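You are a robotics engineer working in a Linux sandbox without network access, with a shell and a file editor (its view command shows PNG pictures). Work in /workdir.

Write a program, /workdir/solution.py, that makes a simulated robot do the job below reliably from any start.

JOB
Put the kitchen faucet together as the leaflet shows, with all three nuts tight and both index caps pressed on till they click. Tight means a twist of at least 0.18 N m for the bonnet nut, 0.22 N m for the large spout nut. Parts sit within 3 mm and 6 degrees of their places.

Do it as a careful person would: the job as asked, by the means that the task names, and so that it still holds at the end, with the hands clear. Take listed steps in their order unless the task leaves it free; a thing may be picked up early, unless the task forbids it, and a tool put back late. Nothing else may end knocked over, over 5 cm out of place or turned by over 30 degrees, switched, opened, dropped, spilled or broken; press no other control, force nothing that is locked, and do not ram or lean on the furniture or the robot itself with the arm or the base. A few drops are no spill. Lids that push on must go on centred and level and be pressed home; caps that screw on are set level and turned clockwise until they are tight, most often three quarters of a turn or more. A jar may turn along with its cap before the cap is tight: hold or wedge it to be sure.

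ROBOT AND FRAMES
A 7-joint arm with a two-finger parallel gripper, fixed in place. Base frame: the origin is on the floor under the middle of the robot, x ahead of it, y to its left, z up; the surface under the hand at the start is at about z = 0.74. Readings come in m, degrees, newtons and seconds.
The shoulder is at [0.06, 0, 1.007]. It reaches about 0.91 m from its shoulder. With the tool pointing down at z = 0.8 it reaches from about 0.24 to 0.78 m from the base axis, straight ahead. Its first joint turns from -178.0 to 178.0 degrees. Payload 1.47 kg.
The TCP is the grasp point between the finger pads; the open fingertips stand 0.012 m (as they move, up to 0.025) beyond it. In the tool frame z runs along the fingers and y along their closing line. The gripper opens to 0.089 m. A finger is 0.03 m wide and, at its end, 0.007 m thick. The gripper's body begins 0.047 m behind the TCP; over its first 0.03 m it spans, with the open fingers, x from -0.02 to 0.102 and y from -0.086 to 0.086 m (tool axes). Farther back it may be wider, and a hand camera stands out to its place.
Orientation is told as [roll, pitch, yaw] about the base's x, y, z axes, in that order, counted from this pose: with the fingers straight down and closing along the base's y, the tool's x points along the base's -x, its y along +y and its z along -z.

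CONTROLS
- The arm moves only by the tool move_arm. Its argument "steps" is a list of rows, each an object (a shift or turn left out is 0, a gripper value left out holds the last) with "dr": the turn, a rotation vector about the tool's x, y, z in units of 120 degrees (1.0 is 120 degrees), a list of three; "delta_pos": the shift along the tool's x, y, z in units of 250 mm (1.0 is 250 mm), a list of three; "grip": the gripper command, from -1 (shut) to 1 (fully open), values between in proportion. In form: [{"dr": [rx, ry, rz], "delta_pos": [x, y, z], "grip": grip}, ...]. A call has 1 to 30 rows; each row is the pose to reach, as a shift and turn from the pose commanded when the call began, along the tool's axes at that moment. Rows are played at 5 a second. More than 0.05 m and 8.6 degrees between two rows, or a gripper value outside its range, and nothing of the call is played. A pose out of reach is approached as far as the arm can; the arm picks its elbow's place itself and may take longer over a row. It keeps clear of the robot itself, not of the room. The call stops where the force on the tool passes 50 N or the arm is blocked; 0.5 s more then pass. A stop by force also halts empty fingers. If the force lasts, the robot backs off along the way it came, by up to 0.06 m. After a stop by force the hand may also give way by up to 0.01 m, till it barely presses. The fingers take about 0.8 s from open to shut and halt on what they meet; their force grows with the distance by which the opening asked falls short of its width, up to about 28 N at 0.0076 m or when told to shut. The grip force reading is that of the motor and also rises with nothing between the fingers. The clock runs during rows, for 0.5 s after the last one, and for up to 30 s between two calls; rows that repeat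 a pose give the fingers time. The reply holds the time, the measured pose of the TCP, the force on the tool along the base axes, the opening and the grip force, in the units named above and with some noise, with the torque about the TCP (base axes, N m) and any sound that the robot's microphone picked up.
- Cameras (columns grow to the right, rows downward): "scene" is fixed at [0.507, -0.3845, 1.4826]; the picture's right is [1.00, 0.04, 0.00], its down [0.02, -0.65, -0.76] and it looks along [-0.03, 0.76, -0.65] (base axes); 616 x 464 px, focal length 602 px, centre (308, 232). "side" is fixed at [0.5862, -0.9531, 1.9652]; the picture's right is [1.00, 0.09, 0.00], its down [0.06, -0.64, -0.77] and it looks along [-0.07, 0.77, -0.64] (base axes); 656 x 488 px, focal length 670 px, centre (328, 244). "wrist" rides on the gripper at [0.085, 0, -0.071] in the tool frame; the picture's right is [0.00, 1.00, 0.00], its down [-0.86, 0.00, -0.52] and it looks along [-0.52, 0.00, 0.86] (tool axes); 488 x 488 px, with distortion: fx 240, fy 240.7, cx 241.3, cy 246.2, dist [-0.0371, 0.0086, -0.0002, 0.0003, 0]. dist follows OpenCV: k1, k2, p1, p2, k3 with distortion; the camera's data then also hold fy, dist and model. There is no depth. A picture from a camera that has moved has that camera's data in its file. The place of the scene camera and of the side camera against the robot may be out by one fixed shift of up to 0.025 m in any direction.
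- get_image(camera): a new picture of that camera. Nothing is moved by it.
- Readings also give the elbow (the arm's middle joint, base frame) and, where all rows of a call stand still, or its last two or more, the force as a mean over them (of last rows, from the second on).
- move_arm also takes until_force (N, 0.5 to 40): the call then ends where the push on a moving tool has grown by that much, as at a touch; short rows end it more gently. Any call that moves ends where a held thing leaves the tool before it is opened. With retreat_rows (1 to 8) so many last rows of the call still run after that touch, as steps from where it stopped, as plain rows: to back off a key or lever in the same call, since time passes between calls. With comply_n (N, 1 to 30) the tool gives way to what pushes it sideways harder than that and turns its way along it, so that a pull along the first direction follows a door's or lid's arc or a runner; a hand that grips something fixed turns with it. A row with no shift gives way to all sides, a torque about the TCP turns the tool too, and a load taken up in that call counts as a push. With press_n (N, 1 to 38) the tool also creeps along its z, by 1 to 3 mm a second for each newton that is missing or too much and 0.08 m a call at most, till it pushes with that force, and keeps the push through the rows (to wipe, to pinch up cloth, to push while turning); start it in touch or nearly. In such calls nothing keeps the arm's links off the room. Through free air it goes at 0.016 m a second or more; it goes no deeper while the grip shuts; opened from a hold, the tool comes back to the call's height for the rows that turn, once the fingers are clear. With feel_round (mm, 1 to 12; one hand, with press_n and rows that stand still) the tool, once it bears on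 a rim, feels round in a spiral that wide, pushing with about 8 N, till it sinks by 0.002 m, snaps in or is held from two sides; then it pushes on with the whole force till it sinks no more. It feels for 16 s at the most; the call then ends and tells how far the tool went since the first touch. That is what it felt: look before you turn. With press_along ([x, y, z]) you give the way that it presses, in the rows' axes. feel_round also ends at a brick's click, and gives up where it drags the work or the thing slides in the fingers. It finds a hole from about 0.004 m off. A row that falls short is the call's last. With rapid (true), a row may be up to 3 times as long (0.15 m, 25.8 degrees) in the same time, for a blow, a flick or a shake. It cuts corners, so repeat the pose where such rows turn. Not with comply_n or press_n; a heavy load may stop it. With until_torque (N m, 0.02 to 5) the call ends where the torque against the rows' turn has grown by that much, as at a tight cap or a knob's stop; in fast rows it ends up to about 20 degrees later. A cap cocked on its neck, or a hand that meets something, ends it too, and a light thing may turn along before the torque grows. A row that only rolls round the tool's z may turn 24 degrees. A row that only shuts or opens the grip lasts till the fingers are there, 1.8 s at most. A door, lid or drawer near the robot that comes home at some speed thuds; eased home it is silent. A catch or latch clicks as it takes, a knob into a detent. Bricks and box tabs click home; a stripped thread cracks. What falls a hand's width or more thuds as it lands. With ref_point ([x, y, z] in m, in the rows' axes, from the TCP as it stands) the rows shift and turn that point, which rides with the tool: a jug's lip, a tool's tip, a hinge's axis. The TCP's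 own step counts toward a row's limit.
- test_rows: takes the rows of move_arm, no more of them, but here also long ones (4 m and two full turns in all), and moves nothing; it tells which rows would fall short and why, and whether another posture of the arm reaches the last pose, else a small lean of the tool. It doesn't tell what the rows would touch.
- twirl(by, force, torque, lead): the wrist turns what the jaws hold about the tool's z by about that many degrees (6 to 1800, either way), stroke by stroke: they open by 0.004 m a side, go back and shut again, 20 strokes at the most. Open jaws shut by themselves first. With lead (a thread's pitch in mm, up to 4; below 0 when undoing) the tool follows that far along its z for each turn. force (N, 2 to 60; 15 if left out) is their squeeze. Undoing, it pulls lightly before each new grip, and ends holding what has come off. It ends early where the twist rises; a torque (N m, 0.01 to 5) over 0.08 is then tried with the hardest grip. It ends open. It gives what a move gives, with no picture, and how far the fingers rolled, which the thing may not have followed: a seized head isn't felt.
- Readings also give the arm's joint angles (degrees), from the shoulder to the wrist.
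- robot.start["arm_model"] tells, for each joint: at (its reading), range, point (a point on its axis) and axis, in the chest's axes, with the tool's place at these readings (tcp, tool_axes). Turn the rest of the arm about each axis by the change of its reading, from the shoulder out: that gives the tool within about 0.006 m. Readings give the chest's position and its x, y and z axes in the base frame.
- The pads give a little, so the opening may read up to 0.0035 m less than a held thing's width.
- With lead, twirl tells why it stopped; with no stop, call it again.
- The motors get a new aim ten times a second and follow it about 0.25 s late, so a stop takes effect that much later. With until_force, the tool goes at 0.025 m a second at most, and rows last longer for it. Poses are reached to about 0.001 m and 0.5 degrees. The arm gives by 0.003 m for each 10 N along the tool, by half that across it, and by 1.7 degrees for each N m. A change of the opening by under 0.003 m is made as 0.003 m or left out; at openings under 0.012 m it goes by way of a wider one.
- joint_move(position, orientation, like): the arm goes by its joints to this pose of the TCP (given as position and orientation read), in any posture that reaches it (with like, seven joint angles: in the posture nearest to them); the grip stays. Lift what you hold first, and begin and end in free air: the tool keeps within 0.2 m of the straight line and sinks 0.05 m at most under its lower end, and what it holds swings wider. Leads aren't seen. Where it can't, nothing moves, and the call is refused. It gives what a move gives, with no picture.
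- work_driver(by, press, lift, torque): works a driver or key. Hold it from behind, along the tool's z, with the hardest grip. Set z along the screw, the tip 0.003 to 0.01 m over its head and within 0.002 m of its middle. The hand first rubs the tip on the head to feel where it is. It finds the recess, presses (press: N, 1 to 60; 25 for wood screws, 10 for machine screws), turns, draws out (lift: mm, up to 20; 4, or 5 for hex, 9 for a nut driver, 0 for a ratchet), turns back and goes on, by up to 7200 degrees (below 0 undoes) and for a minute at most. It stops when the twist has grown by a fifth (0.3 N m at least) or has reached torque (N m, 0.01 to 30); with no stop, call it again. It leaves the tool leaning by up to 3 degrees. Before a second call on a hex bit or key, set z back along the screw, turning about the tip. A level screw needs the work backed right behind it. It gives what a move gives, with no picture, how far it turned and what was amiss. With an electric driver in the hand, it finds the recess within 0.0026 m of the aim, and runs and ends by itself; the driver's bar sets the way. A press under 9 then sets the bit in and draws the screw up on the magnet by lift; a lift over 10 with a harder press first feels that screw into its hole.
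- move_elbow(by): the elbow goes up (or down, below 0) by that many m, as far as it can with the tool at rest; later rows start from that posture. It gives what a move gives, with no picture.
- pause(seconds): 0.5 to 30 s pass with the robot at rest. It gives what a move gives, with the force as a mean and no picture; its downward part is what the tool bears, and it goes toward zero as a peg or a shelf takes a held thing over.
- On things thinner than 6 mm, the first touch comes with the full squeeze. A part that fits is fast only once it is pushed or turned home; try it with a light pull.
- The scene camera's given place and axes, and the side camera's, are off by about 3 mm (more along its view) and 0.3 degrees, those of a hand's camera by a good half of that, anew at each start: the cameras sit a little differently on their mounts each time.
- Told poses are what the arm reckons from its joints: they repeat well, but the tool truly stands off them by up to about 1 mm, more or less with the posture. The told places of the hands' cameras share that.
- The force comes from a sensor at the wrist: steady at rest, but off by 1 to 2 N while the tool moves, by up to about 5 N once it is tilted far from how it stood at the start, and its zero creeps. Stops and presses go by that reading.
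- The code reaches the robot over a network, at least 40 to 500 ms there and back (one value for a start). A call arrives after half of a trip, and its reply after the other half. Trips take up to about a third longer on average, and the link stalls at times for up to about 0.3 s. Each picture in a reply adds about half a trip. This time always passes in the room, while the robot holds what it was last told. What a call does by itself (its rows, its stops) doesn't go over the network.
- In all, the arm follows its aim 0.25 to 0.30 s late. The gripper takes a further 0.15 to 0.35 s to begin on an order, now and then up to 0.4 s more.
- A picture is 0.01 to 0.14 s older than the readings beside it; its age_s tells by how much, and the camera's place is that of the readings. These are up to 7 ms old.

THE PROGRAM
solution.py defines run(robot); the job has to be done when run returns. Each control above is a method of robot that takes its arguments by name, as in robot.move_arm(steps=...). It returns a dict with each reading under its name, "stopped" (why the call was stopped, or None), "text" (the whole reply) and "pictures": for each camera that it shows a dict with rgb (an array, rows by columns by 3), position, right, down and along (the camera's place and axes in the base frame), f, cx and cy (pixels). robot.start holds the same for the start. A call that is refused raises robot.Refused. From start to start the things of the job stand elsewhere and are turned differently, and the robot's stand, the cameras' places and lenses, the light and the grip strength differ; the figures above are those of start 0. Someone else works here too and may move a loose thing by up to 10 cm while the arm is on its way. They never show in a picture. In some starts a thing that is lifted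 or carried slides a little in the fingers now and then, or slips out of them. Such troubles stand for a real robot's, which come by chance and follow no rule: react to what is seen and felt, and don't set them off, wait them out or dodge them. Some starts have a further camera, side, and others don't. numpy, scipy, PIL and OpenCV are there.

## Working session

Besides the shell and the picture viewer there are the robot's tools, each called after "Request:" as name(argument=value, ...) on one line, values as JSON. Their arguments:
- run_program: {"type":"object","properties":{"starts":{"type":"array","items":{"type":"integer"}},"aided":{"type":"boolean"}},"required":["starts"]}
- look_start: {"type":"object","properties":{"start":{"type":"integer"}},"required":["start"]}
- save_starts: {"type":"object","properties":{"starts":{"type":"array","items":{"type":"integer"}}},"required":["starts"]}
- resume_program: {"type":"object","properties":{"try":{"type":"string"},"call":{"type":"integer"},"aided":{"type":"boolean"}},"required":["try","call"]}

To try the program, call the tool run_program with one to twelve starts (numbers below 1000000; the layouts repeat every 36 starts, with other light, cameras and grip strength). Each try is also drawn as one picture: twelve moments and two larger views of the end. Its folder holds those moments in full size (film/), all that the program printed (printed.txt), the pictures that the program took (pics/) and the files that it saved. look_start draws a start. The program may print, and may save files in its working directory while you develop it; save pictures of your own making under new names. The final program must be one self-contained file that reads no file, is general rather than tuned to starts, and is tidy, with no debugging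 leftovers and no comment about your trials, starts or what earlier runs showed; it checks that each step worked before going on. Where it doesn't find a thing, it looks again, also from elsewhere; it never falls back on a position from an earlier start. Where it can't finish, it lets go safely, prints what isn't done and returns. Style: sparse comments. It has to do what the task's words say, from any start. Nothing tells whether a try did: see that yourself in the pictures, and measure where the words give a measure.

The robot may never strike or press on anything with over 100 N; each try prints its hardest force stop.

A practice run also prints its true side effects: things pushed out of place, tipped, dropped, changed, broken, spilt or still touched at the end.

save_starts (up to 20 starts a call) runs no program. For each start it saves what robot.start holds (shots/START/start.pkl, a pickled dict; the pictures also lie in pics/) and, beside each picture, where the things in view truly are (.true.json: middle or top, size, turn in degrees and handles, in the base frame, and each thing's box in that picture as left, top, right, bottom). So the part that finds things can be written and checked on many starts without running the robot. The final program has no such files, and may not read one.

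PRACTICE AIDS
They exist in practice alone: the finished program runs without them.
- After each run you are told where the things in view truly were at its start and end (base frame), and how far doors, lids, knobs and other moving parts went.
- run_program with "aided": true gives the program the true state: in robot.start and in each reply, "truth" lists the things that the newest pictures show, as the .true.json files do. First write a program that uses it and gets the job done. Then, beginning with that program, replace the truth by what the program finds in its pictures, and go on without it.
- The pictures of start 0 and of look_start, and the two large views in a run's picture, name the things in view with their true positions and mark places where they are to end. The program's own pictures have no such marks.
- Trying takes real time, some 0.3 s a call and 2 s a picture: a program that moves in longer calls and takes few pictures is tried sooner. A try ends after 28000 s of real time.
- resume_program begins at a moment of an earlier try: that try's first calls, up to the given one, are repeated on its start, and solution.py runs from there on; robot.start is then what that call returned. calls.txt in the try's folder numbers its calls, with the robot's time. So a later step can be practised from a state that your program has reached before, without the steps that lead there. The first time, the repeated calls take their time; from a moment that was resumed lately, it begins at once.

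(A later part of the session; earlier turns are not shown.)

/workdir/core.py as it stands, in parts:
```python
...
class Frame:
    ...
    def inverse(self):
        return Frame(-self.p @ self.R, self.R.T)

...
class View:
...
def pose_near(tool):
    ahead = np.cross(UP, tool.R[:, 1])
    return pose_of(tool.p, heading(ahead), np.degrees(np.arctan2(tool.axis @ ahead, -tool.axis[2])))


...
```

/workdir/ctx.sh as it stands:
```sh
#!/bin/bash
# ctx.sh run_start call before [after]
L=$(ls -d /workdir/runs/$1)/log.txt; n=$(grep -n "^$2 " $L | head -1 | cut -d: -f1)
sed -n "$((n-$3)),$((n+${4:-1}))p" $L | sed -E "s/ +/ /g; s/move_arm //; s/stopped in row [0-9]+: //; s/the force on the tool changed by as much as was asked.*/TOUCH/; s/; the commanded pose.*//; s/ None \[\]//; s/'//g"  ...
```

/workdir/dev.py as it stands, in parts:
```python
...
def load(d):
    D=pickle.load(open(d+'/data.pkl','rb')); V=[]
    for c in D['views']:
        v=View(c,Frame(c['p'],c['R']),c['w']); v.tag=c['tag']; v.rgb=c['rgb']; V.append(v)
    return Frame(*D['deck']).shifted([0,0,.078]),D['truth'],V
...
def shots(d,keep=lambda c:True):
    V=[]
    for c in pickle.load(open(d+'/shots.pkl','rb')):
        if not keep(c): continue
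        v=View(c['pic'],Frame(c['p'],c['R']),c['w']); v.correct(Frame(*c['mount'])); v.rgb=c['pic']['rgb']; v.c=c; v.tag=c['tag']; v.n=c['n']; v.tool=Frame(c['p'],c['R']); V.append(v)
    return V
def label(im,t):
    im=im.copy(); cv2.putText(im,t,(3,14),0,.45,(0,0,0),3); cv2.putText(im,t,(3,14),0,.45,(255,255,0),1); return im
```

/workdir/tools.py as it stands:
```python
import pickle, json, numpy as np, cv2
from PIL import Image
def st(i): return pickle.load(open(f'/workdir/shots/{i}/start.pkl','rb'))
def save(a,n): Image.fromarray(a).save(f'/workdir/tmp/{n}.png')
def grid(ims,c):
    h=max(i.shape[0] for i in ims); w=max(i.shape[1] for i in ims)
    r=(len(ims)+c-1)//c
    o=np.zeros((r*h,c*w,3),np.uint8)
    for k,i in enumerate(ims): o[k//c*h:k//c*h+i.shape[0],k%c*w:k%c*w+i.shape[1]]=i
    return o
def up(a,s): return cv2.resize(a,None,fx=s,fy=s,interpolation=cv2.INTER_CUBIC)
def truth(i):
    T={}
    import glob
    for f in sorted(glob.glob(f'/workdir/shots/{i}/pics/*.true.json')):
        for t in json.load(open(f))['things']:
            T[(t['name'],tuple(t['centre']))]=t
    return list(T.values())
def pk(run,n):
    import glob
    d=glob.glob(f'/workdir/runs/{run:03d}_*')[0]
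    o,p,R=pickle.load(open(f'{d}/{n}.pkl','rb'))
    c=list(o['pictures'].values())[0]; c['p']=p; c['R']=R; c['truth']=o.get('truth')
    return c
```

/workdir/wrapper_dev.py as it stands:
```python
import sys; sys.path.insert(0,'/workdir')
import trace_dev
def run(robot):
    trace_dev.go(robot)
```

Request:
run_program(starts=[252,253,254,255,256,257,258,259,260,261,262,263])

```text
start 252: the program ran to its end; ended at 1374 s after 750 calls; force stops 0; side effects: none; picture: runs/036_start252/film.png
truly, at the start (base frame, m): hot cartridge middle [0.434, 0.635, 0.777], turned -82.0 degrees; faucet knob middle [0.247, 0.4, 0.752], turned -109.0 degrees; cold cartridge middle [0.389, 0.391, 0.777], turned -98.0 degrees; faucet knob middle [0.546, 0.166, 0.752], turned 4.0 degrees; spout bushing middle [0.484, 0.208, 0.756], turned 122.0 degrees; gooseneck spout middle [0.71, 0.101, 0.852], turned -45.0 degrees; bonnet nut middle [0.417, 0.547, 0.752], turned -176.0 degrees; hot index cap middle [0.306, 0.603, 0.747], turned 79.0 degrees; bonnet nut middle [0.464, 0.14, 0.752], turned -40.0 degrees; cold index cap middle [0.56, 0.09, 0.747], turned -165.0 degrees; large spout nut middle [0.405, 0.283, 0.751], turned -150.0 degrees
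truly, at the end (base frame, m): hot cartridge middle [0.469, 0.401, 0.831], turned -96.0 degrees; faucet knob middle [0.469, 0.4, 0.845], turned -128.0 degrees; cold cartridge middle [0.613, 0.257, 0.831], turned -104.0 degrees; faucet knob middle [0.612, 0.257, 0.845], turned 13.0 degrees; spout bushing middle [0.54, 0.329, 0.812], turned 131.0 degrees; gooseneck spout middle [0.499, 0.288, 0.904], turned -45.0 degrees; bonnet nut middle [0.469, 0.401, 0.821], turned -119.0 degrees; hot index cap middle [0.469, 0.401, 0.865], turned 57.0 degrees; bonnet nut middle [0.613, 0.257, 0.821], turned -15.0 degrees; cold index cap middle [0.613, 0.257, 0.865], turned -155.0 degrees; large spout nut middle [0.541, 0.329, 0.82], turned -178.0 degrees
truly, parts that move: vise jaw slides from 0 (shut) to 33 (open) mm: 0 at the start, 0 to 0 on the way, 0 at the end; vise crank turns from 0 (shut) to 1980 (open) degrees: 0 at the start, 0 to 0 on the way, 0 at the end
Trouble: the bonnet nut is not where it was.

start 253: the program ran to its end; ended at 1198 s after 717 calls; force stops 0; side effects: none; picture: runs/036_start253/film.png
truly, at the start (base frame, m): hot cartridge middle [0.466, 0.271, 0.777], turned -68.0 degrees; faucet knob middle [0.298, 0.344, 0.752], turned -9.0 degrees; cold cartridge middle [0.389, 0.502, 0.777], turned 16.0 degrees; faucet knob middle [0.781, 0.142, 0.752], turned 36.0 degrees; spout bushing middle [0.592, 0.13, 0.756], turned 126.0 degrees; gooseneck spout middle [0.78, 0.031, 0.852], turned -45.0 degrees; bonnet nut middle [0.379, 0.241, 0.752], turned -163.0 degrees; hot index cap middle [0.502, 0.467, 0.747], turned 162.0 degrees; bonnet nut middle [0.614, 0.016, 0.752], turned 152.0 degrees; cold index cap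 middle [0.66, 0.093, 0.747], turned 29.0 degrees; large spout nut middle [0.508, 0.09, 0.751], turned 9.0 degrees
truly, at the end (base frame, m): hot cartridge middle [0.54, 0.33, 0.831], turned -70.0 degrees; faucet knob middle [0.539, 0.33, 0.845], turned -19.0 degrees; cold cartridge middle [0.684, 0.186, 0.831], turned -20.0 degrees; faucet knob middle [0.683, 0.186, 0.845], turned 88.0 degrees; spout bushing middle [0.611, 0.258, 0.812], turned 145.0 degrees; gooseneck spout middle [0.57, 0.216, 0.904], turned -45.0 degrees; bonnet nut middle [0.54, 0.33, 0.821], turned 172.0 degrees; hot index cap middle [0.54, 0.33, 0.865], turned 152.0 degrees; bonnet nut middle [0.684, 0.186, 0.821], turned 154.0 degrees; cold index cap middle [0.684, 0.186, 0.865], turned 21.0 degrees; large spout nut middle [0.612, 0.258, 0.82], turned -7.0 degrees
truly, parts that move: vise jaw slides from 0 (shut) to 33 (open) mm: 0 at the start, 0 to 0 on the way, 0 at the end
Trouble: the knob is not under the fingers.

start 254: the program ran to its end; ended at 1391 s after 747 calls; force stops 0; side effects: none; picture: runs/036_start254/film.png
truly, at the start (base frame, m): hot cartridge middle [0.51, 0.626, 0.777], turned 129.0 degrees; faucet knob middle [0.478, 0.572, 0.752], turned 39.0 degrees; cold cartridge middle [0.352, 0.527, 0.777], turned -40.0 degrees; faucet knob middle [0.587, 0.155, 0.752], turned -118.0 degrees; spout bushing middle [0.468, 0.476, 0.756], turned 87.0 degrees; gooseneck spout middle [0.78, 0.101, 0.852], turned -45.0 degrees; bonnet nut middle [0.336, 0.41, 0.752], turned -156.0 degrees; hot index cap middle [0.255, 0.475, 0.747], turned -2.0 degrees; bonnet nut middle [0.691, 0.109, 0.752], turned -28.0 degrees; cold index cap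 middle [0.48, 0.189, 0.747], turned -87.0 degrees; large spout nut middle [0.641, 0.043, 0.751], turned -42.0 degrees
truly, at the end (base frame, m): hot cartridge middle [0.54, 0.4, 0.831], turned 112.0 degrees; faucet knob middle [0.54, 0.4, 0.845], turned 24.0 degrees; cold cartridge middle [0.684, 0.257, 0.831], turned -85.0 degrees; faucet knob middle [0.683, 0.257, 0.845], turned -111.0 degrees; spout bushing middle [0.611, 0.328, 0.812], turned 23.0 degrees; gooseneck spout middle [0.571, 0.287, 0.904], turned -45.0 degrees; bonnet nut middle [0.54, 0.401, 0.821], turned 178.0 degrees; hot index cap middle [0.54, 0.4, 0.865], turned -28.0 degrees; bonnet nut middle [0.684, 0.257, 0.821], turned -23.0 degrees; cold index cap middle [0.684, 0.257, 0.865], turned -89.0 degrees; large spout nut middle [0.612, 0.329, 0.82], turned 0.0 degrees
truly, parts that move: vise jaw slides from 0 (shut) to 33 (open) mm: 0 at the start, 0 to 0 on the way, 0 at the end
Trouble: the large nut slipped out of the fingers.

start 255: the program ran to its end; ended at 1276 s after 736 calls; force stops 0; side effects: none; picture: runs/036_start255/film.png
truly, at the start (base frame, m): hot cartridge middle [0.293, 0.401, 0.777], turned 1.0 degrees; faucet knob middle [0.439, 0.362, 0.752], turned 117.0 degrees; cold cartridge middle [0.449, 0.435, 0.777], turned -131.0 degrees; faucet knob middle [0.781, -0.002, 0.752], turned -175.0 degrees; spout bushing middle [0.507, 0.57, 0.756], turned 176.0 degrees; gooseneck spout middle [0.78, 0.101, 0.852], turned -45.0 degrees; bonnet nut middle [0.383, 0.299, 0.752], turned 167.0 degrees; hot index cap middle [0.467, 0.521, 0.747], turned 163.0 degrees; bonnet nut middle [0.58, 0.136, 0.752], turned 109.0 degrees; cold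 index cap middle [0.636, 0.03, 0.747], turned -75.0 degrees; large spout nut middle [0.49, 0.244, 0.751], turned -118.0 degrees; faucet leaflet middle [0.749, 0.427, 0.873], turned -44.0 degrees
truly, at the end (base frame, m): hot cartridge middle [0.54, 0.401, 0.831], turned -16.0 degrees; faucet knob middle [0.54, 0.4, 0.845], turned 103.0 degrees; cold cartridge middle [0.684, 0.257, 0.831], turned -148.0 degrees; faucet knob middle [0.683, 0.257, 0.845], turned 153.0 degrees; spout bushing middle [0.611, 0.329, 0.812], turned 173.0 degrees; gooseneck spout middle [0.57, 0.287, 0.904], turned -44.0 degrees; bonnet nut middle [0.54, 0.401, 0.821], turned 179.0 degrees; hot index cap middle [0.54, 0.401, 0.865], turned -151.0 degrees; bonnet nut middle [0.684, 0.257, 0.821], turned 39.0 degrees; cold index cap middle [0.684, 0.257, 0.865], turned -47.0 degrees; large spout nut middle [0.612, 0.329, 0.82], turned -134.0 degrees
truly, parts that move: vise jaw slides from 0 (shut) to 33 (open) mm: 0 at the start, 0 to 0 on the way, 0 at the end; vise crank turns from 0 (shut) to 1980 (open) degrees: 0 at the start, 0 to 0 on the way, 0 at the end
Trouble: the bonnet nut slipped out of the fingers.

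start 256: the program ran to its end; ended at 1837 s after 796 calls; force stops 0; side effects: none; picture: runs/036_start256/film.png
truly, at the start (base frame, m): hot cartridge middle [0.203, 0.49, 0.777], turned 58.0 degrees; faucet knob middle [0.205, 0.354, 0.752], turned -60.0 degrees; cold cartridge middle [0.208, 0.642, 0.778], turned -28.0 degrees; faucet knob middle [0.42, 0.17, 0.752], turned 52.0 degrees; spout bushing middle [0.102, 0.434, 0.756], turned -19.0 degrees; gooseneck spout middle [0.568, 0.172, 0.852], turned -45.0 degrees; bonnet nut middle [0.299, 0.286, 0.752], turned 125.0 degrees; hot index cap middle [0.35, 0.23, 0.747], turned -82.0 degrees; bonnet nut middle [0.441, 0.077, 0.752], turned -161.0 degrees; cold index cap middle [0.36, 0.324, 0.747], turned 126.0 degrees; large spout nut middle [0.424, 0.277, 0.751], turned -69.0 degrees; faucet leaflet middle [0.478, 0.553, 0.873], turned -43.0 degrees
truly, at the end (base frame, m): hot cartridge middle [0.328, 0.472, 0.832], turned 64.0 degrees; faucet knob middle [0.205, 0.354, 0.752], turned -60.0 degrees; cold cartridge middle [0.471, 0.327, 0.831], turned -67.0 degrees; faucet knob middle [0.42, 0.17, 0.752], turned 52.0 degrees; spout bushing middle [0.399, 0.399, 0.812], turned -56.0 degrees; gooseneck spout middle [0.568, 0.172, 0.852], turned -45.0 degrees; bonnet nut middle [0.328, 0.471, 0.826], turned 152.0 degrees; hot index cap middle [0.35, 0.23, 0.747], turned -82.0 degrees; bonnet nut middle [0.141, 0.432, 0.752], turned -71.0 degrees; cold index cap middle [0.36, 0.324, 0.747], turned 126.0 degrees; large spout nut middle [0.424, 0.277, 0.751], turned -69.0 degrees
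truly, parts that move: vise jaw slides from 0 (shut) to 33 (open) mm: 0 at the start, 0 to 0 on the way, 0 at the end; vise crank turns from 0 (shut) to 1980 (open) degrees: 0 at the start, 0 to 0 on the way, 0 at the end
Trouble: the bushing is not under the fingers.
Trouble: the bonnet nut slipped out of the fingers.
Trouble: the bonnet nut did not go into its place.
Trouble: the bonnet nut did not go into its place.
Trouble: the bonnet nut did not go into its place.
Trouble: the bonnet nut did not go into its place.
Trouble: the bonnet nut did not go into its place.
Trouble: the bonnet nut did not go into its place.
Trouble: the bonnet nut did not go into its place.
Trouble: the bonnet nut did not go into its place.
Not done: bonnet nut (hot), bonnet nut (cold), large nut (middle), knob (hot), knob (cold), hot cap (hot), cold cap (cold), spout (middle)

start 257: the program ran to its end; ended at 1677 s after 788 calls; force stops 0; side effects: none; picture: runs/036_start257/film.png
truly, at the start (base frame, m): hot cartridge middle [0.424, 0.335, 0.777], turned 155.0 degrees; faucet knob middle [0.45, 0.121, 0.752], turned 178.0 degrees; cold cartridge middle [0.327, 0.45, 0.777], turned 177.0 degrees; faucet knob middle [0.724, 0.008, 0.752], turned -10.0 degrees; spout bushing middle [0.404, 0.266, 0.756], turned -18.0 degrees; gooseneck spout middle [0.78, -0.04, 0.852], turned -45.0 degrees; bonnet nut middle [0.454, 0.23, 0.752], turned 45.0 degrees; hot index cap middle [0.556, 0.075, 0.747], turned 154.0 degrees; bonnet nut middle [0.505, 0.018, 0.752], turned 62.0 degrees; cold index cap middle [0.895, 0.031, 0.747], turned 153.0 degrees; large spout nut middle [0.637, -0.078, 0.751], turned -176.0 degrees; faucet leaflet middle [0.737, 0.313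, 0.873], turned -45.0 degrees
truly, at the end (base frame, m): hot cartridge middle [0.54, 0.259, 0.831], turned 135.0 degrees; faucet knob middle [0.539, 0.259, 0.845], turned -170.0 degrees; cold cartridge middle [0.684, 0.116, 0.831], turned 131.0 degrees; faucet knob middle [0.683, 0.115, 0.845], turned 9.0 degrees; spout bushing middle [0.611, 0.187, 0.812], turned -5.0 degrees; gooseneck spout middle [0.57, 0.146, 0.904], turned -44.0 degrees; bonnet nut middle [0.54, 0.259, 0.821], turned -2.0 degrees; hot index cap middle [0.54, 0.259, 0.865], turned -173.0 degrees; bonnet nut middle [0.683, 0.116, 0.821], turned 30.0 degrees; cold index cap middle [0.684, 0.116, 0.865], turned -147.0 degrees; large spout nut middle [0.612, 0.187, 0.82], turned -133.0 degrees
truly, parts that move: vise jaw slides from 0 (shut) to 33 (open) mm: 0 at the start, 0 to 0 on the way, 0 at the end; vise crank turns from 0 (shut) to 1980 (open) degrees: 0 at the start, 0 to 0 on the way, 0 at the end
Trouble: the bonnet nut did not go into its place.

start 258: the program ran to its end; ended at 1611 s after 851 calls; force stops 0; side effects: none; picture: runs/036_start258/film.png
truly, at the start (base frame, m): hot cartridge middle [0.409, 0.276, 0.777], turned 138.0 degrees; faucet knob middle [0.189, 0.433, 0.752], turned 12.0 degrees; cold cartridge middle [0.274, 0.327, 0.777], turned 164.0 degrees; faucet knob middle [0.723, -0.057, 0.752], turned -104.0 degrees; spout bushing middle [0.438, 0.436, 0.756], turned 113.0 degrees; gooseneck spout middle [0.745, 0.066, 0.852], turned -45.0 degrees; bonnet nut middle [0.692, 0.106, 0.752], turned 112.0 degrees; hot index cap middle [0.49, 0.106, 0.747], turned -100.0 degrees; bonnet nut middle [0.387, 0.221, 0.752],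 turned -60.0 degrees; cold index cap middle [0.559, 0.056, 0.747], turned 109.0 degrees; large spout nut middle [0.513, 0.189, 0.751], turned -45.0 degrees
truly, at the end (base frame, m): hot cartridge middle [0.505, 0.365, 0.831], turned 140.0 degrees; faucet knob middle [0.504, 0.365, 0.845], turned -27.0 degrees; cold cartridge middle [0.649, 0.222, 0.831], turned 125.0 degrees; faucet knob middle [0.648, 0.222, 0.845], turned 77.0 degrees; spout bushing middle [0.576, 0.293, 0.812], turned 99.0 degrees; gooseneck spout middle [0.534, 0.252, 0.904], turned -46.0 degrees; bonnet nut middle [0.648, 0.221, 0.821], turned 21.0 degrees; hot index cap middle [0.505, 0.365, 0.865], turned -76.0 degrees; bonnet nut middle [0.505, 0.365, 0.821], turned -68.0 degrees; cold index cap middle [0.649, 0.222, 0.865], turned 125.0 degrees; large spout nut middle [0.576, 0.293, 0.82], turned -2.0 degrees
truly, parts that move: vise jaw slides from 0 (shut) to 33 (open) mm: 0 at the start, 0 to 0 on the way, 0 at the end
Trouble: the bonnet nut slipped out of the fingers.
Trouble: the knob slipped out of the fingers.

start 259: the program ran to its end; ended at 1316 s after 711 calls; force stops 0; side effects: none; picture: runs/036_start259/film.png
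truly, at the start (base frame, m): hot cartridge middle [0.506, 0.41, 0.777], turned 59.0 degrees; faucet knob middle [0.544, 0.049, 0.752], turned 72.0 degrees; cold cartridge middle [0.484, 0.485, 0.777], turned 28.0 degrees; faucet knob middle [0.793, -0.049, 0.752], turned 80.0 degrees; spout bushing middle [0.471, 0.249, 0.756], turned 180.0 degrees; gooseneck spout middle [0.78, 0.031, 0.852], turned -45.0 degrees; bonnet nut middle [0.651, -0.007, 0.752], turned 0.0 degrees; hot index cap middle [0.337, 0.27, 0.747], turned -175.0 degrees; bonnet nut middle [0.412, 0.343, 0.752], turned -39.0 degrees; cold index cap middle [0.7, 0.076, 0.747], turned -146.0 degrees; large spout nut middle [0.57, 0.144, 0.751], turned 115.0 degrees
truly, at the end (base frame, m): hot cartridge middle [0.54, 0.33, 0.831], turned 48.0 degrees; faucet knob middle [0.54, 0.33, 0.845], turned 100.0 degrees; cold cartridge middle [0.684, 0.186, 0.831], turned -1.0 degrees; faucet knob middle [0.683, 0.186, 0.845], turned 33.0 degrees; spout bushing middle [0.611, 0.258, 0.812], turned 179.0 degrees; gooseneck spout middle [0.569, 0.218, 0.904], turned -47.0 degrees; bonnet nut middle [0.684, 0.186, 0.821], turned 33.0 degrees; hot index cap middle [0.54, 0.33, 0.865], turned 174.0 degrees; bonnet nut middle [0.54, 0.33, 0.821], turned -8.0 degrees; cold index cap middle [0.684, 0.186, 0.865], turned 176.0 degrees; large spout nut middle [0.612, 0.258, 0.82], turned 174.0 degrees
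truly, parts that move: vise jaw slides from 0 (shut) to 33 (open) mm: 0 at the start, 0 to 0 on the way, 0 at the end

start 260: the program ran to its end; ended at 1383 s after 763 calls; force stops 0; side effects: none; picture: runs/036_start260/film.png
truly, at the start (base frame, m): hot cartridge middle [0.36, 0.414, 0.777], turned 145.0 degrees; faucet knob middle [0.42, 0.315, 0.752], turned 125.0 degrees; cold cartridge middle [0.298, 0.385, 0.777], turned -104.0 degrees; faucet knob middle [0.529, 0.153, 0.752], turned -26.0 degrees; spout bushing middle [0.388, 0.246, 0.756], turned -126.0 degrees; gooseneck spout middle [0.745, 0.137, 0.852], turned -45.0 degrees; bonnet nut middle [0.247, 0.476, 0.752], turned 152.0 degrees; bonnet nut middle [0.777, 0.028, 0.752], turned -16.0 degrees; cold index cap middle [0.55, 0.222, 0.747], turned 98.0 degrees; large spout nut middle [0.619, 0.172, 0.751], turned -125.0 degrees; faucet leaflet middle [0.702, 0.49, 0.873], turned -45.0 degrees
truly, at the end (base frame, m): hot cartridge middle [0.505, 0.436, 0.831], turned 133.0 degrees; faucet knob middle [0.505, 0.436, 0.845], turned 124.0 degrees; cold cartridge middle [0.648, 0.292, 0.831], turned -137.0 degrees; faucet knob middle [0.648, 0.292, 0.845], turned -14.0 degrees; spout bushing middle [0.576, 0.364, 0.812], turned -126.0 degrees; gooseneck spout middle [0.535, 0.321, 0.904], turned -44.0 degrees; bonnet nut middle [0.505, 0.436, 0.821], turned 123.0 degrees; hot index cap middle [0.505, 0.436, 0.865], turned -101.0 degrees; bonnet nut middle [0.648, 0.292, 0.821], turned -19.0 degrees; cold index cap middle [0.648, 0.292, 0.865], turned 120.0 degrees; large spout nut middle [0.576, 0.364, 0.82], turned -115.0 degrees
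truly, parts that move: vise jaw slides from 0 (shut) to 33 (open) mm: 0 at the start, 0 to 0 on the way, 0 at the end; vise crank turns from 0 (shut) to 1980 (open) degrees: 0 at the start, 0 to 0 on the way, 0 at the end

start 261: the program ran to its end; ended at 1553 s after 849 calls; force stops 0; side effects: none; picture: runs/036_start261/film.png
truly, at the start (base frame, m): hot cartridge middle [0.359, 0.442, 0.777], turned -99.0 degrees; faucet knob middle [0.466, 0.712, 0.752], turned 119.0 degrees; cold cartridge middle [0.327, 0.508, 0.777], turned 84.0 degrees; faucet knob middle [0.464, 0.26, 0.752], turned -139.0 degrees; spout bushing middle [0.264, 0.44, 0.756], turned -164.0 degrees; gooseneck spout middle [0.71, 0.172, 0.852], turned -45.0 degrees; bonnet nut middle [0.43, 0.383, 0.752], turned -58.0 degrees; hot index cap middle [0.517, 0.194, 0.747], turned 99.0 degrees; bonnet nut middle [0.384, 0.3, 0.752], turned 0.0 degrees; cold index cap middle [0.597, 0.083, 0.747], turned 164.0 degrees; large spout nut middle [0.63, 0.191, 0.751], turned 129.0 degrees
truly, at the end (base frame, m): hot cartridge middle [0.47, 0.471, 0.831], turned -105.0 degrees; faucet knob middle [0.613, 0.327, 0.845], turned 91.0 degrees; cold cartridge middle [0.613, 0.327, 0.831], turned 45.0 degrees; faucet knob middle [0.469, 0.471, 0.845], turned -125.0 degrees; spout bushing middle [0.542, 0.4, 0.812], turned 171.0 degrees; gooseneck spout middle [0.501, 0.357, 0.904], turned -44.0 degrees; bonnet nut middle [0.469, 0.471, 0.821], turned -53.0 degrees; hot index cap middle [0.47, 0.471, 0.865], turned 123.0 degrees; bonnet nut middle [0.613, 0.328, 0.821], turned -11.0 degrees; cold index cap middle [0.613, 0.327, 0.865], turned 59.0 degrees; large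 spout nut middle [0.541, 0.399, 0.82], turned -113.0 degrees
truly, parts that move: vise jaw slides from 0 (shut) to 33 (open) mm: 0 at the start, 0 to 0 on the way, 0 at the end; vise crank turns from 0 (shut) to 1980 (open) degrees: 0 at the start, 0 to 0 on the way, 0 at the end
Trouble: the bonnet nut is not under the fingers.
Trouble: the cold cap slipped out of the fingers.
Trouble: the cold cap slipped out of the fingers.

start 262: the program ran to its end; ended at 1223 s after 727 calls; force stops 0; side effects: none; picture: runs/036_start262/film.png
truly, at the start (base frame, m): hot cartridge middle [0.461, 0.319, 0.777], turned -19.0 degrees; faucet knob middle [0.32, 0.309, 0.752], turned 53.0 degrees; cold cartridge middle [0.527, 0.452, 0.777], turned -54.0 degrees; faucet knob middle [0.58, 0.152, 0.752], turned 59.0 degrees; spout bushing middle [0.656, 0.022, 0.756], turned 142.0 degrees; gooseneck spout middle [0.816, -0.005, 0.852], turned -45.0 degrees; bonnet nut middle [0.372, 0.478, 0.752], turned -60.0 degrees; hot index cap middle [0.493, 0.27, 0.747], turned -130.0 degrees; bonnet nut middle [0.748, 0.023, 0.752], turned 90.0 degrees; cold index cap middle [0.593, 0.043, 0.747], turned 92.0 degrees; large spout nut middle [0.438, 0.197, 0.751], turned 92.0 degrees
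truly, at the end (base frame, m): hot cartridge middle [0.575, 0.295, 0.831], turned -28.0 degrees; faucet knob middle [0.719, 0.151, 0.845], turned 20.0 degrees; cold cartridge middle [0.719, 0.15, 0.831], turned -88.0 degrees; faucet knob middle [0.575, 0.295, 0.845], turned 72.0 degrees; spout bushing middle [0.647, 0.222, 0.812], turned 161.0 degrees; gooseneck spout middle [0.605, 0.181, 0.904], turned -46.0 degrees; bonnet nut middle [0.575, 0.294, 0.821], turned -73.0 degrees; hot index cap middle [0.575, 0.295, 0.865], turned -153.0 degrees; bonnet nut middle [0.719, 0.151, 0.821], turned 89.0 degrees; cold index cap middle [0.719, 0.15, 0.865], turned 100.0 degrees; large spout nut middle [0.647, 0.223, 0.82], turned 110.0 degrees
truly, parts that move: vise jaw slides from 0 (shut) to 33 (open) mm: 0 at the start, 0 to 0 on the way, 0 at the end; vise crank turns from 0 (shut) to 1980 (open) degrees: 0 at the start, 0 to 0 on the way, 0 at the end
Trouble: the hot cartridge slipped out of the fingers.

start 263: the program ran to its end; ended at 1825 s after 908 calls; force stops 0; side effects: none; picture: runs/036_start263/film.png
truly, at the start (base frame, m): hot cartridge middle [0.342, 0.465, 0.777], turned 72.0 degrees; faucet knob middle [0.192, 0.549, 0.752], turned 88.0 degrees; cold cartridge middle [0.435, 0.305, 0.777], turned 161.0 degrees; faucet knob middle [0.546, 0.233, 0.752], turned 102.0 degrees; spout bushing middle [0.504, 0.333, 0.756], turned 103.0 degrees; gooseneck spout middle [0.71, 0.172, 0.852], turned -45.0 degrees; bonnet nut middle [0.388, 0.356, 0.752], turned -121.0 degrees; hot index cap middle [0.39, 0.259, 0.747], turned -42.0 degrees; bonnet nut middle [0.638, 0.215, 0.752], turned -53.0 degrees; cold index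 cap middle [0.839, 0.238, 0.747], turned 75.0 degrees; large spout nut middle [0.618, 0.094, 0.751], turned -62.0 degrees
truly, at the end (base frame, m): hot cartridge middle [0.469, 0.471, 0.831], turned 63.0 degrees; faucet knob middle [0.612, 0.328, 0.845], turned 43.0 degrees; cold cartridge middle [0.613, 0.328, 0.831], turned 155.0 degrees; faucet knob middle [0.469, 0.471, 0.845], turned 125.0 degrees; spout bushing middle [0.541, 0.4, 0.812], turned 99.0 degrees; gooseneck spout middle [0.71, 0.172, 0.852], turned -45.0 degrees; bonnet nut middle [0.469, 0.471, 0.821], turned -114.0 degrees; hot index cap middle [0.469, 0.471, 0.865], turned -27.0 degrees; bonnet nut middle [0.613, 0.328, 0.821], turned 167.0 degrees; cold index cap middle [0.624, 0.335, 0.866], turned 117.0 degrees; large spout nut middle [0.541, 0.399, 0.82], turned -125.0 degrees
truly, parts that move: vise jaw slides from 0 (shut) to 33 (open) mm: 0 at the start, 0 to 0 on the way, 0 at the end; vise crank turns from 0 (shut) to 1980 (open) degrees: 0 at the start, 0 to 0 on the way, 0 at the end
Trouble: the cold cap is not home.
Trouble: the cold cap is not home.
Trouble: the cold cap is not home.
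Trouble: the cold cap is not home.
Trouble: the cold cap is not home.
Trouble: the cold cap is not home.
Trouble: the cold cap is not home.
Trouble: the cold cap is not home.
Trouble: the cold cap is not home.
Not done: cold cap (cold), spout (middle)
```

```bash
cd /workdir; head -5 runs/036_start263/calls.txt | cut -c1-400; wc -l runs/036_start263/calls.txt; ls runs/036_start263/pics | tr '\n' ' ' | cut -c1-3000
```

```text
1 1.5 s move_arm
2 5.8 s joint_move
3 10.2 s move_arm
4 10.6 s get_image
5 24.5 s move_arm
908 runs/036_start263/calls.txt
000_scene.json 000_scene.png 000_side.json 000_side.png 000_wrist.json 000_wrist.png 005_wrist.json 005_wrist.png 008_wrist.json 008_wrist.png 010_wrist.json 010_wrist.png 013_wrist.json 013_wrist.png 015_wrist.json 015_wrist.png 018_wrist.json 018_wrist.png 020_wrist.json 020_wrist.png 023_wrist.json 023_wrist.png 026_wrist.json 026_wrist.png 028_wrist.json 028_wrist.png 031_wrist.json 031_wrist.png 033_wrist.json 033_wrist.png 036_wrist.json 036_wrist.png 049_wrist.json 049_wrist.png 052_wrist.json 052_wrist.png 056_wrist.json 056_wrist.png 059_wrist.json 059_wrist.png 064_wrist.json 064_wrist.png 068_wrist.json 068_wrist.png 071_wrist.json 071_wrist.png 077_wrist.json 077_wrist.png 097_wrist.json 097_wrist.png 101_wrist.json 101_wrist.png 104_wrist.json 104_wrist.png 110_wrist.json 110_wrist.png 128_wrist.json 128_wrist.png 132_wrist.json 132_wrist.png 135_wrist.json 135_wrist.png 141_wrist.json 141_wrist.png 158_wrist.json 158_wrist.png 161_wrist.json 161_wrist.png 164_wrist.json 164_wrist.png 170_wrist.json 170_wrist.png 323_wrist.json 323_wrist.png 326_wrist.json 326_wrist.png 329_wrist.json 329_wrist.png 334_wrist.json 334_wrist.png 487_wrist.json 487_wrist.png 490_wrist.json 490_wrist.png 494_wrist.json 494_wrist.png 499_wrist.json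 499_wrist.png 634_wrist.json 634_wrist.png 637_wrist.json 637_wrist.png 640_wrist.json 640_wrist.png 645_wrist.json 645_wrist.png 661_wrist.json 661_wrist.png 664_wrist.json 664_wrist.png 667_wrist.json 667_wrist.png 673_wrist.json 673_wrist.png 687_wrist.json 687_wrist.png 690_wrist.json 690_wrist.png 694_wrist.json 694_wrist.png 699_wrist.json 699_wrist.png 715_wrist.json 715_wrist.png 718_wrist.json 718_wrist.png 721_wrist.json 721_wrist.png 728_wrist.json 728_wrist.png 730_wrist.json 730_wrist.png 748_wrist.json 748_wrist.png 750_wrist.json 750_wrist.png 752_wrist.json 752_wrist.png 754_wrist.json 754_wrist.png 756_wrist.json 756_wrist.png 758_wrist.json 758_wrist.png 760_wrist.json 760_wrist.png 777_wrist.json 777_wrist.png 779_wrist.json 779_wrist.png 781_wrist.json 781_wrist.png 783_wrist.json 783_wrist.png 785_wrist.json 785_wrist.png 787_wrist.json 787_wrist.png 789_wrist.json 789_wrist.png 806_wrist.json 806_wrist.png 808_wrist.json 808_wrist.png 810_wrist.json 810_wrist.png 812_wrist.json 812_wrist.png 814_wrist.json 814_wrist.png 816_wrist.json 816_wrist.png 818_wrist.json 818_wrist.png 835_wrist.json 835_wrist.png 837_wrist.json 837_wrist.png 839_wrist.json 839_wrist.png 841_wrist.json 841_wrist.png 843_wrist.json 843_wrist.png 845_wrist.json 845_wrist.png 847_wrist.json 847_wrist.png 863_wrist.json 863_wrist.png 865_wrist.json 865_wrist.png 867_wrist.json 867_wrist.png 869_wrist.json 869_wrist.png 871_wrist.json 871_wrist.png 873_wrist.json 873_wrist.png 876_wrist.json 876_wrist.png 891_wrist.json 891_wrist.png 893_wrist.json 893_wrist.png 895_wrist.json 895_wrist.png 897_wrist.json 897_wrist.png 899_wrist.json 899_wrist.png 901_wrist.json 901_wrist.png 903_wrist.json 903_wrist.png 920_wrist.json 
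```

```bash
cd /workdir && cat > pics.py <<'E'
import sys,cv2,numpy as np
from dev import *
from PIL import Image
ims=[]
for a in sys.argv[1:]:
    d,ns=a.split(':')
    for n in ns.split(','): ims.append(label(np.array(Image.open('runs/%s/pics/%03d_wrist.png'%(d,int(n))).convert('RGB')),d[-3:]+' '+n))
save(tile(ims,4),'a')
E
python pics.py 036_start263:715,718,721,728,730,754,758,760; ls runs/036_start256/pics | grep png | tr '\n' ' ' | sed 's/_wrist.png//g' | cut -c1-420; sed -n 655,700p runs/036_start263/calls.txt | tr '\n' ';'
```

```text
000_scene.png 000_side.png 000 005 008 010 013 015 018 020 022 025 027 029 032 034 046 049 055 059 063 069 088 092 095 101 104 122 126 131 134 136 138 141 144 146 150 153 156 162 178 182 185 190 207 209 211 213 215 217 220 222 224 227 229 231 233 237 239 241 243 246 249 254 257 260 267 295 297 299 301 303 305 308 310 312 314 316 319 321 324 326 328 330 333 335 338 341 344 349 376 378 380 383 385 388 390 392 394 396 3
655 1289.7 s move_arm;656 1291.3 s move_arm;657 1291.6 s get_image;658 1296.0 s move_arm;659 1299.8 s move_arm;660 1300.1 s get_image;661 1301.9 s move_arm;662 1303.2 s move_arm;663 1303.5 s get_image;664 1305.8 s move_arm;665 1307.6 s move_arm;666 1309.7 s move_arm;667 1311.9 s move_arm;668 1313.8 s move_arm;669 1314.2 s get_image;670 1316.8 s move_arm;671 1317.1 s get_image;672 1318.9 s move_arm;673 1320.6 s move_arm;674 1322.0 s move_arm;675 1323.3 s move_arm;676 1325.0 s move_arm;677 1326.8 s move_arm;678 1328.8 s move_arm;679 1330.1 s move_arm;680 1333.8 s move_arm;681 1337.5 s move_arm;682 1341.1 s move_arm;683 1343.2 s move_arm;684 1345.7 s move_arm;685 1347.2 s move_arm;686 1348.6 s pause;687 1350.6 s move_arm;688 1353.7 s move_arm;689 1354.2 s get_image;690 1356.1 s move_arm;691 1356.4 s get_image;692 1360.1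 s move_arm;693 1360.4 s get_image;694 1363.4 s move_arm;695 1363.8 s get_image;696 1366.2 s move_arm;697 1366.5 s get_image;698 1368.4 s move_arm;699 1368.7 s get_image;700 1372.4 s move_arm;
```

View /workdir/tmp/a.png

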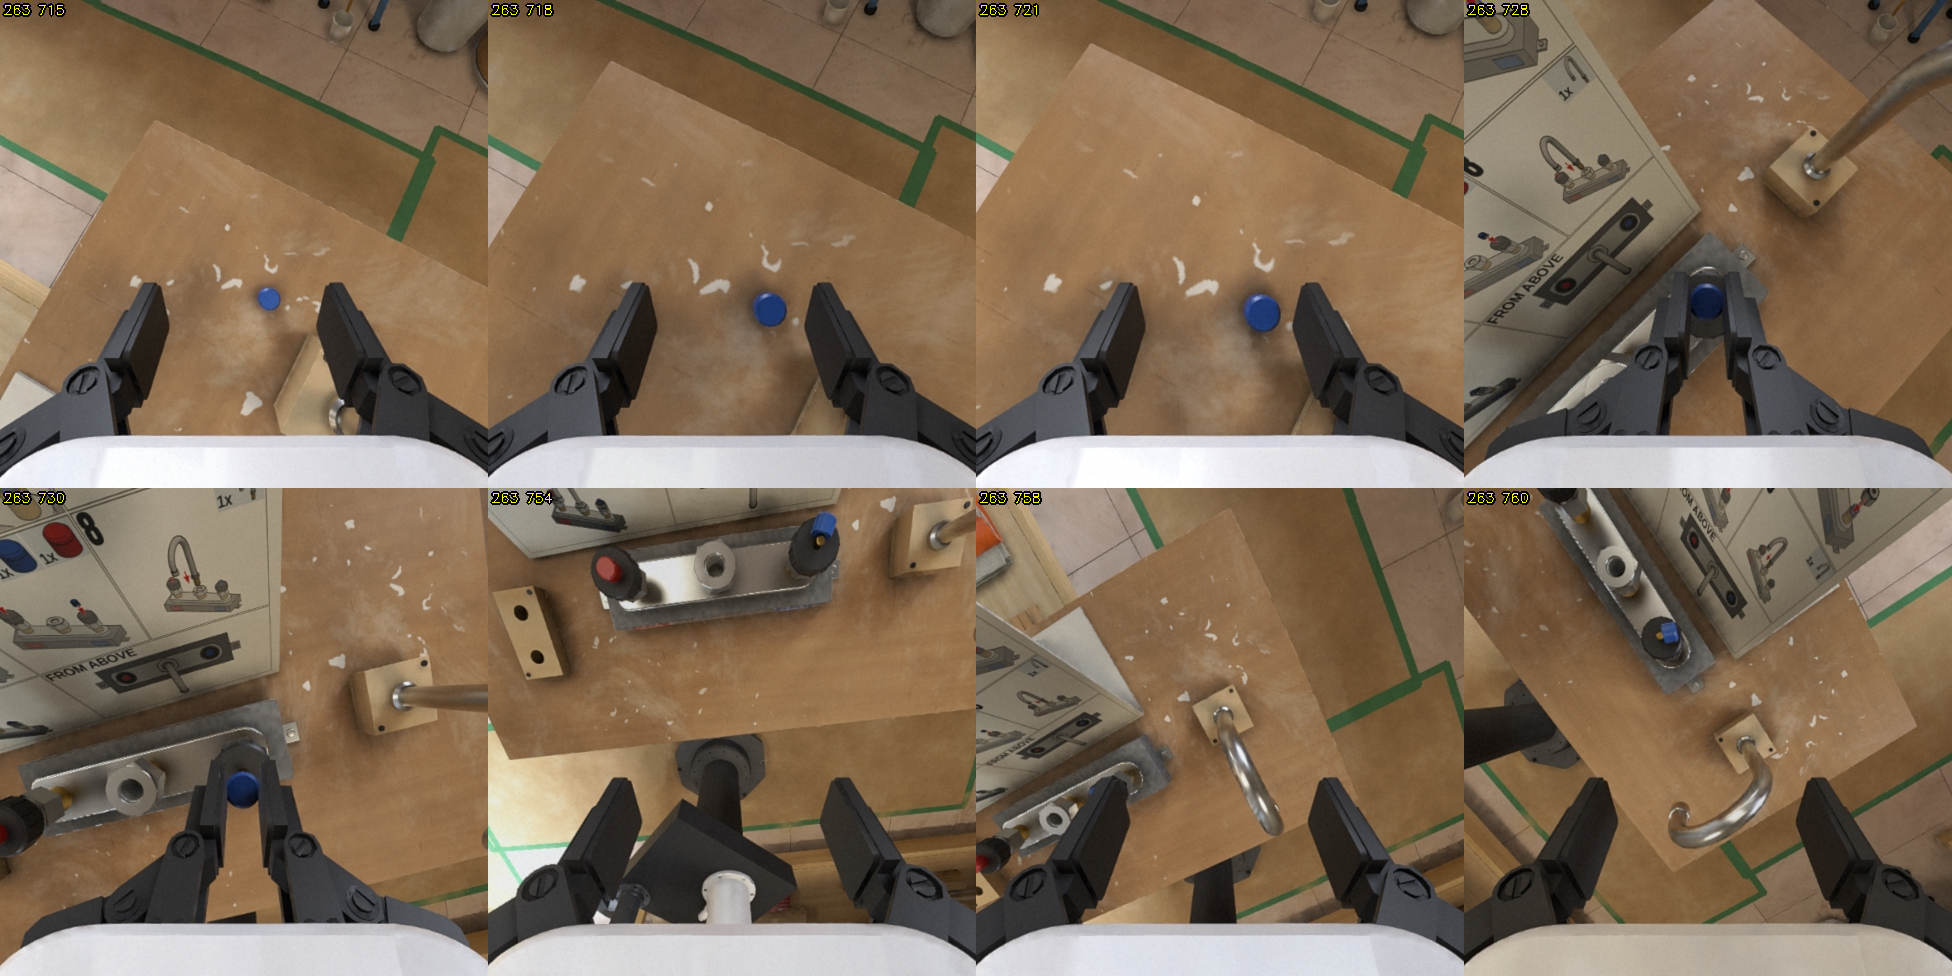

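```bash
cd /workdir && cp wrapper_dev.py solution.py
```

```text
(no output)
```

Request:
run_program(starts=[263,256,257], aided=true)

```text
start 263: the program ran to its end; ended at 1434 s after 729 calls; force stops 0; side effects: none; picture: runs/037_start263/film.png
truly, at the start (base frame, m): hot cartridge middle [0.342, 0.465, 0.777], turned 72.0 degrees; faucet knob middle [0.192, 0.549, 0.752], turned 88.0 degrees; cold cartridge middle [0.435, 0.305, 0.777], turned 161.0 degrees; faucet knob middle [0.546, 0.233, 0.752], turned 102.0 degrees; spout bushing middle [0.504, 0.333, 0.756], turned 103.0 degrees; gooseneck spout middle [0.71, 0.172, 0.852], turned -45.0 degrees; bonnet nut middle [0.388, 0.356, 0.752], turned -121.0 degrees; hot index cap middle [0.39, 0.259, 0.747], turned -42.0 degrees; bonnet nut middle [0.638, 0.215, 0.752], turned -53.0 degrees; cold index cap middle [0.839, 0.238, 0.747], turned 75.0 degrees; large spout nut middle [0.618, 0.094, 0.751], turned -62.0 degrees
truly, at the end (base frame, m): hot cartridge middle [0.469, 0.471, 0.831], turned 63.0 degrees; faucet knob middle [0.612, 0.328, 0.845], turned 43.0 degrees; cold cartridge middle [0.613, 0.328, 0.831], turned 154.0 degrees; faucet knob middle [0.469, 0.471, 0.845], turned 126.0 degrees; spout bushing middle [0.541, 0.399, 0.812], turned 99.0 degrees; gooseneck spout middle [0.501, 0.357, 0.904], turned -44.0 degrees; bonnet nut middle [0.469, 0.471, 0.821], turned -113.0 degrees; hot index cap middle [0.469, 0.471, 0.865], turned -28.0 degrees; bonnet nut middle [0.613, 0.328, 0.821], turned 171.0 degrees; cold index cap middle [0.613, 0.328, 0.865], turned 103.0 degrees; large spout nut middle [0.541, 0.399, 0.82], turned -112.0 degrees
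truly, parts that move: vise jaw slides from 0 (shut) to 33 (open) mm: 0 at the start, 0 to 0 on the way, 0 at the end; vise crank turns from 0 (shut) to 1980 (open) degrees: 0 at the start, 0 to 0 on the way, 0 at the end
height -1.6 -> 0.8176
Trouble: the cold cap was not gripped properly [#648 pick].
calls 729 time 1434 cpu 57 pics 73 {'base.47': 0.68, 'insp.28': 0.54, 'again.18': 0.49, 'still.22': 0.41, 'spout.36': 0.56}

start 256: the program ran to its end; ended at 1572 s after 924 calls; force stops 0; side effects: none; picture: runs/037_start256/film.png
truly, at the start (base frame, m): hot cartridge middle [0.203, 0.49, 0.777], turned 58.0 degrees; faucet knob middle [0.205, 0.354, 0.752], turned -60.0 degrees; cold cartridge middle [0.208, 0.642, 0.778], turned -28.0 degrees; faucet knob middle [0.42, 0.17, 0.752], turned 52.0 degrees; spout bushing middle [0.102, 0.434, 0.756], turned -19.0 degrees; gooseneck spout middle [0.568, 0.172, 0.852], turned -45.0 degrees; bonnet nut middle [0.299, 0.286, 0.752], turned 125.0 degrees; hot index cap middle [0.35, 0.23, 0.747], turned -82.0 degrees; bonnet nut middle [0.441, 0.077, 0.752], turned -161.0 degrees; cold index cap middle [0.36, 0.324, 0.747], turned 126.0 degrees; large spout nut middle [0.424, 0.277, 0.751], turned -69.0 degrees; faucet leaflet middle [0.478, 0.553, 0.873], turned -43.0 degrees
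truly, at the end (base frame, m): hot cartridge middle [0.328, 0.471, 0.831], turned 42.0 degrees; faucet knob middle [0.328, 0.471, 0.845], turned -64.0 degrees; cold cartridge middle [0.471, 0.328, 0.831], turned -66.0 degrees; faucet knob middle [0.471, 0.327, 0.845], turned 65.0 degrees; spout bushing middle [0.399, 0.399, 0.812], turned -58.0 degrees; gooseneck spout middle [0.356, 0.359, 0.904], turned -47.0 degrees; bonnet nut middle [0.328, 0.471, 0.821], turned 138.0 degrees; hot index cap middle [0.328, 0.471, 0.865], turned -55.0 degrees; bonnet nut middle [0.471, 0.328, 0.821], turned -124.0 degrees; cold index cap middle [0.471, 0.328, 0.865], turned 119.0 degrees; large spout nut middle [0.4, 0.399, 0.82], turned 77.0 degrees; faucet leaflet middle [0.478, 0.553, 0.873], turned -43.0 degrees
truly, parts that move: vise jaw slides from 0 (shut) to 33 (open) mm: 0 at the start, 0 to 0 on the way, 0 at the end; vise crank turns from 0 (shut) to 1980 (open) degrees: 0 at the start, 0 to 0 on the way, 0 at the end
height 0.5 -> 0.8174
Trouble: the bushing slipped out of the fingers [#114 sink].
Trouble: the bushing was not found [#154 fetch].
SLID bonnet nut #371 [-0.2  0.   5. ] 3.0
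Trouble: the large nut slipped out of the fingers [#525 insert].
Trouble: the large nut slipped out of the fingers [#588 insert].
calls 924 time 1572 cpu 114 pics 134 {'base.47': 0.77, 'insp.28': 0.49, 'again.18': 0.49, 'still.22': 0.36, 'spout.36': 0.54}

start 257: the program ran to its end; ended at 1494 s after 745 calls; force stops 0; side effects: none; picture: runs/037_start257/film.png
truly, at the start (base frame, m): hot cartridge middle [0.424, 0.335, 0.777], turned 155.0 degrees; faucet knob middle [0.45, 0.121, 0.752], turned 178.0 degrees; cold cartridge middle [0.327, 0.45, 0.777], turned 177.0 degrees; faucet knob middle [0.724, 0.008, 0.752], turned -10.0 degrees; spout bushing middle [0.404, 0.266, 0.756], turned -18.0 degrees; gooseneck spout middle [0.78, -0.04, 0.852], turned -45.0 degrees; bonnet nut middle [0.454, 0.23, 0.752], turned 45.0 degrees; hot index cap middle [0.556, 0.075, 0.747], turned 154.0 degrees; bonnet nut middle [0.505, 0.018, 0.752], turned 62.0 degrees; cold index cap middle [0.895, 0.031, 0.747], turned 153.0 degrees; large spout nut middle [0.637, -0.078, 0.751], turned -176.0 degrees; faucet leaflet middle [0.737, 0.313, 0.873], turned -45.0 degrees
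truly, at the end (base frame, m): hot cartridge middle [0.54, 0.259, 0.831], turned 135.0 degrees; faucet knob middle [0.539, 0.259, 0.845], turned -169.0 degrees; cold cartridge middle [0.684, 0.116, 0.831], turned 131.0 degrees; faucet knob middle [0.683, 0.116, 0.845], turned 7.0 degrees; spout bushing middle [0.611, 0.187, 0.812], turned -4.0 degrees; gooseneck spout middle [0.57, 0.146, 0.904], turned -44.0 degrees; bonnet nut middle [0.54, 0.259, 0.821], turned -3.0 degrees; hot index cap middle [0.54, 0.259, 0.865], turned -173.0 degrees; bonnet nut middle [0.683, 0.116, 0.821], turned 28.0 degrees; cold index cap middle [0.684, 0.116, 0.865], turned 153.0 degrees; large spout nut middle [0.612, 0.187, 0.82], turned -132.0 degrees
truly, parts that move: vise jaw slides from 0 (shut) to 33 (open) mm: 0 at the start, 0 to 0 on the way, 0 at the end; vise crank turns from 0 (shut) to 1980 (open) degrees: 0 at the start, 0 to 0 on the way, 0 at the end
height -0.4 -> 0.8177
calls 745 time 1494 cpu 82 pics 65 {'base.47': 0.7, 'insp.28': 0.67, 'again.18': 0.48, 'still.22': 0.31, 'spout.36': 0.66}
```

```bash
cd /workdir && cat runs/036_start263/pics/728_wrist.json | tr -d ' \n' | cut -c1-600; echo; cat > t82.py <<'E'
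from dev import *
import json
from PIL import Image
def pic(d,n):
    j=json.load(open('runs/%s/pics/%03d_wrist.json'%(d,n))); j['rgb']=np.array(Image.open('runs/%s/pics/%03d_wrist.png'%(d,n)).convert('RGB'))
    for k in('position','right','down','along','dist'): j[k]=np.array(j[k])
    return j
S=pickle.load(open('runs/037_start263/shots.pkl','rb')); c=S[0]
cam=View(c['pic']).told; rel=Frame(c['p'],c['R']).inverse()@cam
def view(d,n,w):
    j=pic(d,n); tool=View(j).told@rel.inverse(); v=View(j,tool,w); v.rgb=j['rgb']; v.tool=tool; v.n=n; return v
if __name__=='__main__':
    ims=[]
    for n in (699,715,718,721,728,730):
        v=view('036_start263',n,.019); print(n,pose_near(v.tool))
        ims.append(label(up(v.rgb[250:350,190:300+0],4),str(n)))
    for c in S:
        if 640<c['n']<700 and ('look_at_load' in c['tag'] or 'still' in c['tag']):
            print(c['n'],c['tag'],pose_near(Frame(c['p'],c['R'])),c['in_hand'] and c['in_hand'][0]); ims.append(label(up(c['pic']['rgb'][250:350,190:300],4),'re %d'%c['n']))
    save(tile(ims,4),'a')
E
python t82.py; ./ctx.sh 037_start263 648 10 3
```

```text
{"position":[0.6334,0.3249,1.027],"right":[0.0142,-0.9999,-0.0031],"down":[-0.9938,-0.0137,-0.1101],"along":[0.11,0.0047,-0.994],"f":240.0,"cx":241.3,"cy":246.2,"fy":240.7,"dist":[-0.0371,0.0086,-0.0002,0.0003,0],"model":"radial","age_s":0.016}

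699 [ 0.4684  0.4686  0.9112 49.0816 -0.0669]
715 [  0.8418   0.2588   0.8556 -17.1664  38.1074]
718 [  0.8415   0.2589   0.7877 -17.1572  38.0438]
721 [  0.8421   0.2591   0.7757 -16.8601  37.7748]
728 [ 0.6093  0.325   0.9187  0.6546 37.4784]
730 [ 0.6148  0.3274  0.9336 30.5685 22.9146]
643 assemble/fetch/pick/still_there [  0.8409   0.2594   0.7876 -17.0384  38.    ] None
646 assemble/fetch/pick/still_there [  0.8408   0.259    0.7756 -17.0384  38.    ] None
672 assemble/fetch/pick/still_there [  0.8517   0.2561   0.7927 -17.3581  45.2002] None
675 assemble/fetch/pick/still_there [  0.8519   0.2581   0.7724 -16.9298  44.6   ] None
681 assemble/fetch/insert/look_at_load [ 0.6056  0.3222  0.9155 10.4702 44.6   ] [-0.0119  0.      0.0232]
641 2 {} t1255.0 [0.8405 0.2601 0.8545] [ -0.1 38. 162.9] F [-0.5 -0.2 0. ] T [-0.02 -0.04 0.06] w 0.0764
642 5 {until_force: 6} t1258.8 [0.8409 0.261 0.7875] [ -0.1 38. 162.9] F [-0.6 -0.2 0.2] T [-0.01 -0.03 0.07] w 0.0764
 > still_there cold cap #642 t1259
643 get_image {camera: wrist}
644 2 {until_force: 5} t1260.8 [0.8407 0.2606 0.7755] [ -0.1 38. 162.9] F [-0.7 -0.2 0.2] T [-0.02 -0.05 0.06] w 0.0764
645 2 {} t1262.1 [0.8407 0.2606 0.7755] [ -0.1 38. 162.9] F [-0.6 -0.2 0. ] T [-0.02 -0.06 0.06] w 0.0764
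 > still_there cold cap #645 t1262
646 get_image {camera: wrist}
 take cold cap 0 tilt 38 [0.019 0.019]
647 1 {} t1265.2 [0.8408 0.261 0.7755] [ -0.2 38.2 162.6] F [-1.2 -0.5 2.1] T [-0.03 -0.07 0.07] w 0.0
648 1 {} t1267.5 [0.8408 0.2609 0.7746] [ -0.1 37.7 162.7] F [-0.5 -0.2 0.2] T [-0.01 -0.02 0.06] w 0.0764
 ! pick the cold cap was not gripped properly
 > recover #648 t1268
 > free_hand #648 t1268
```

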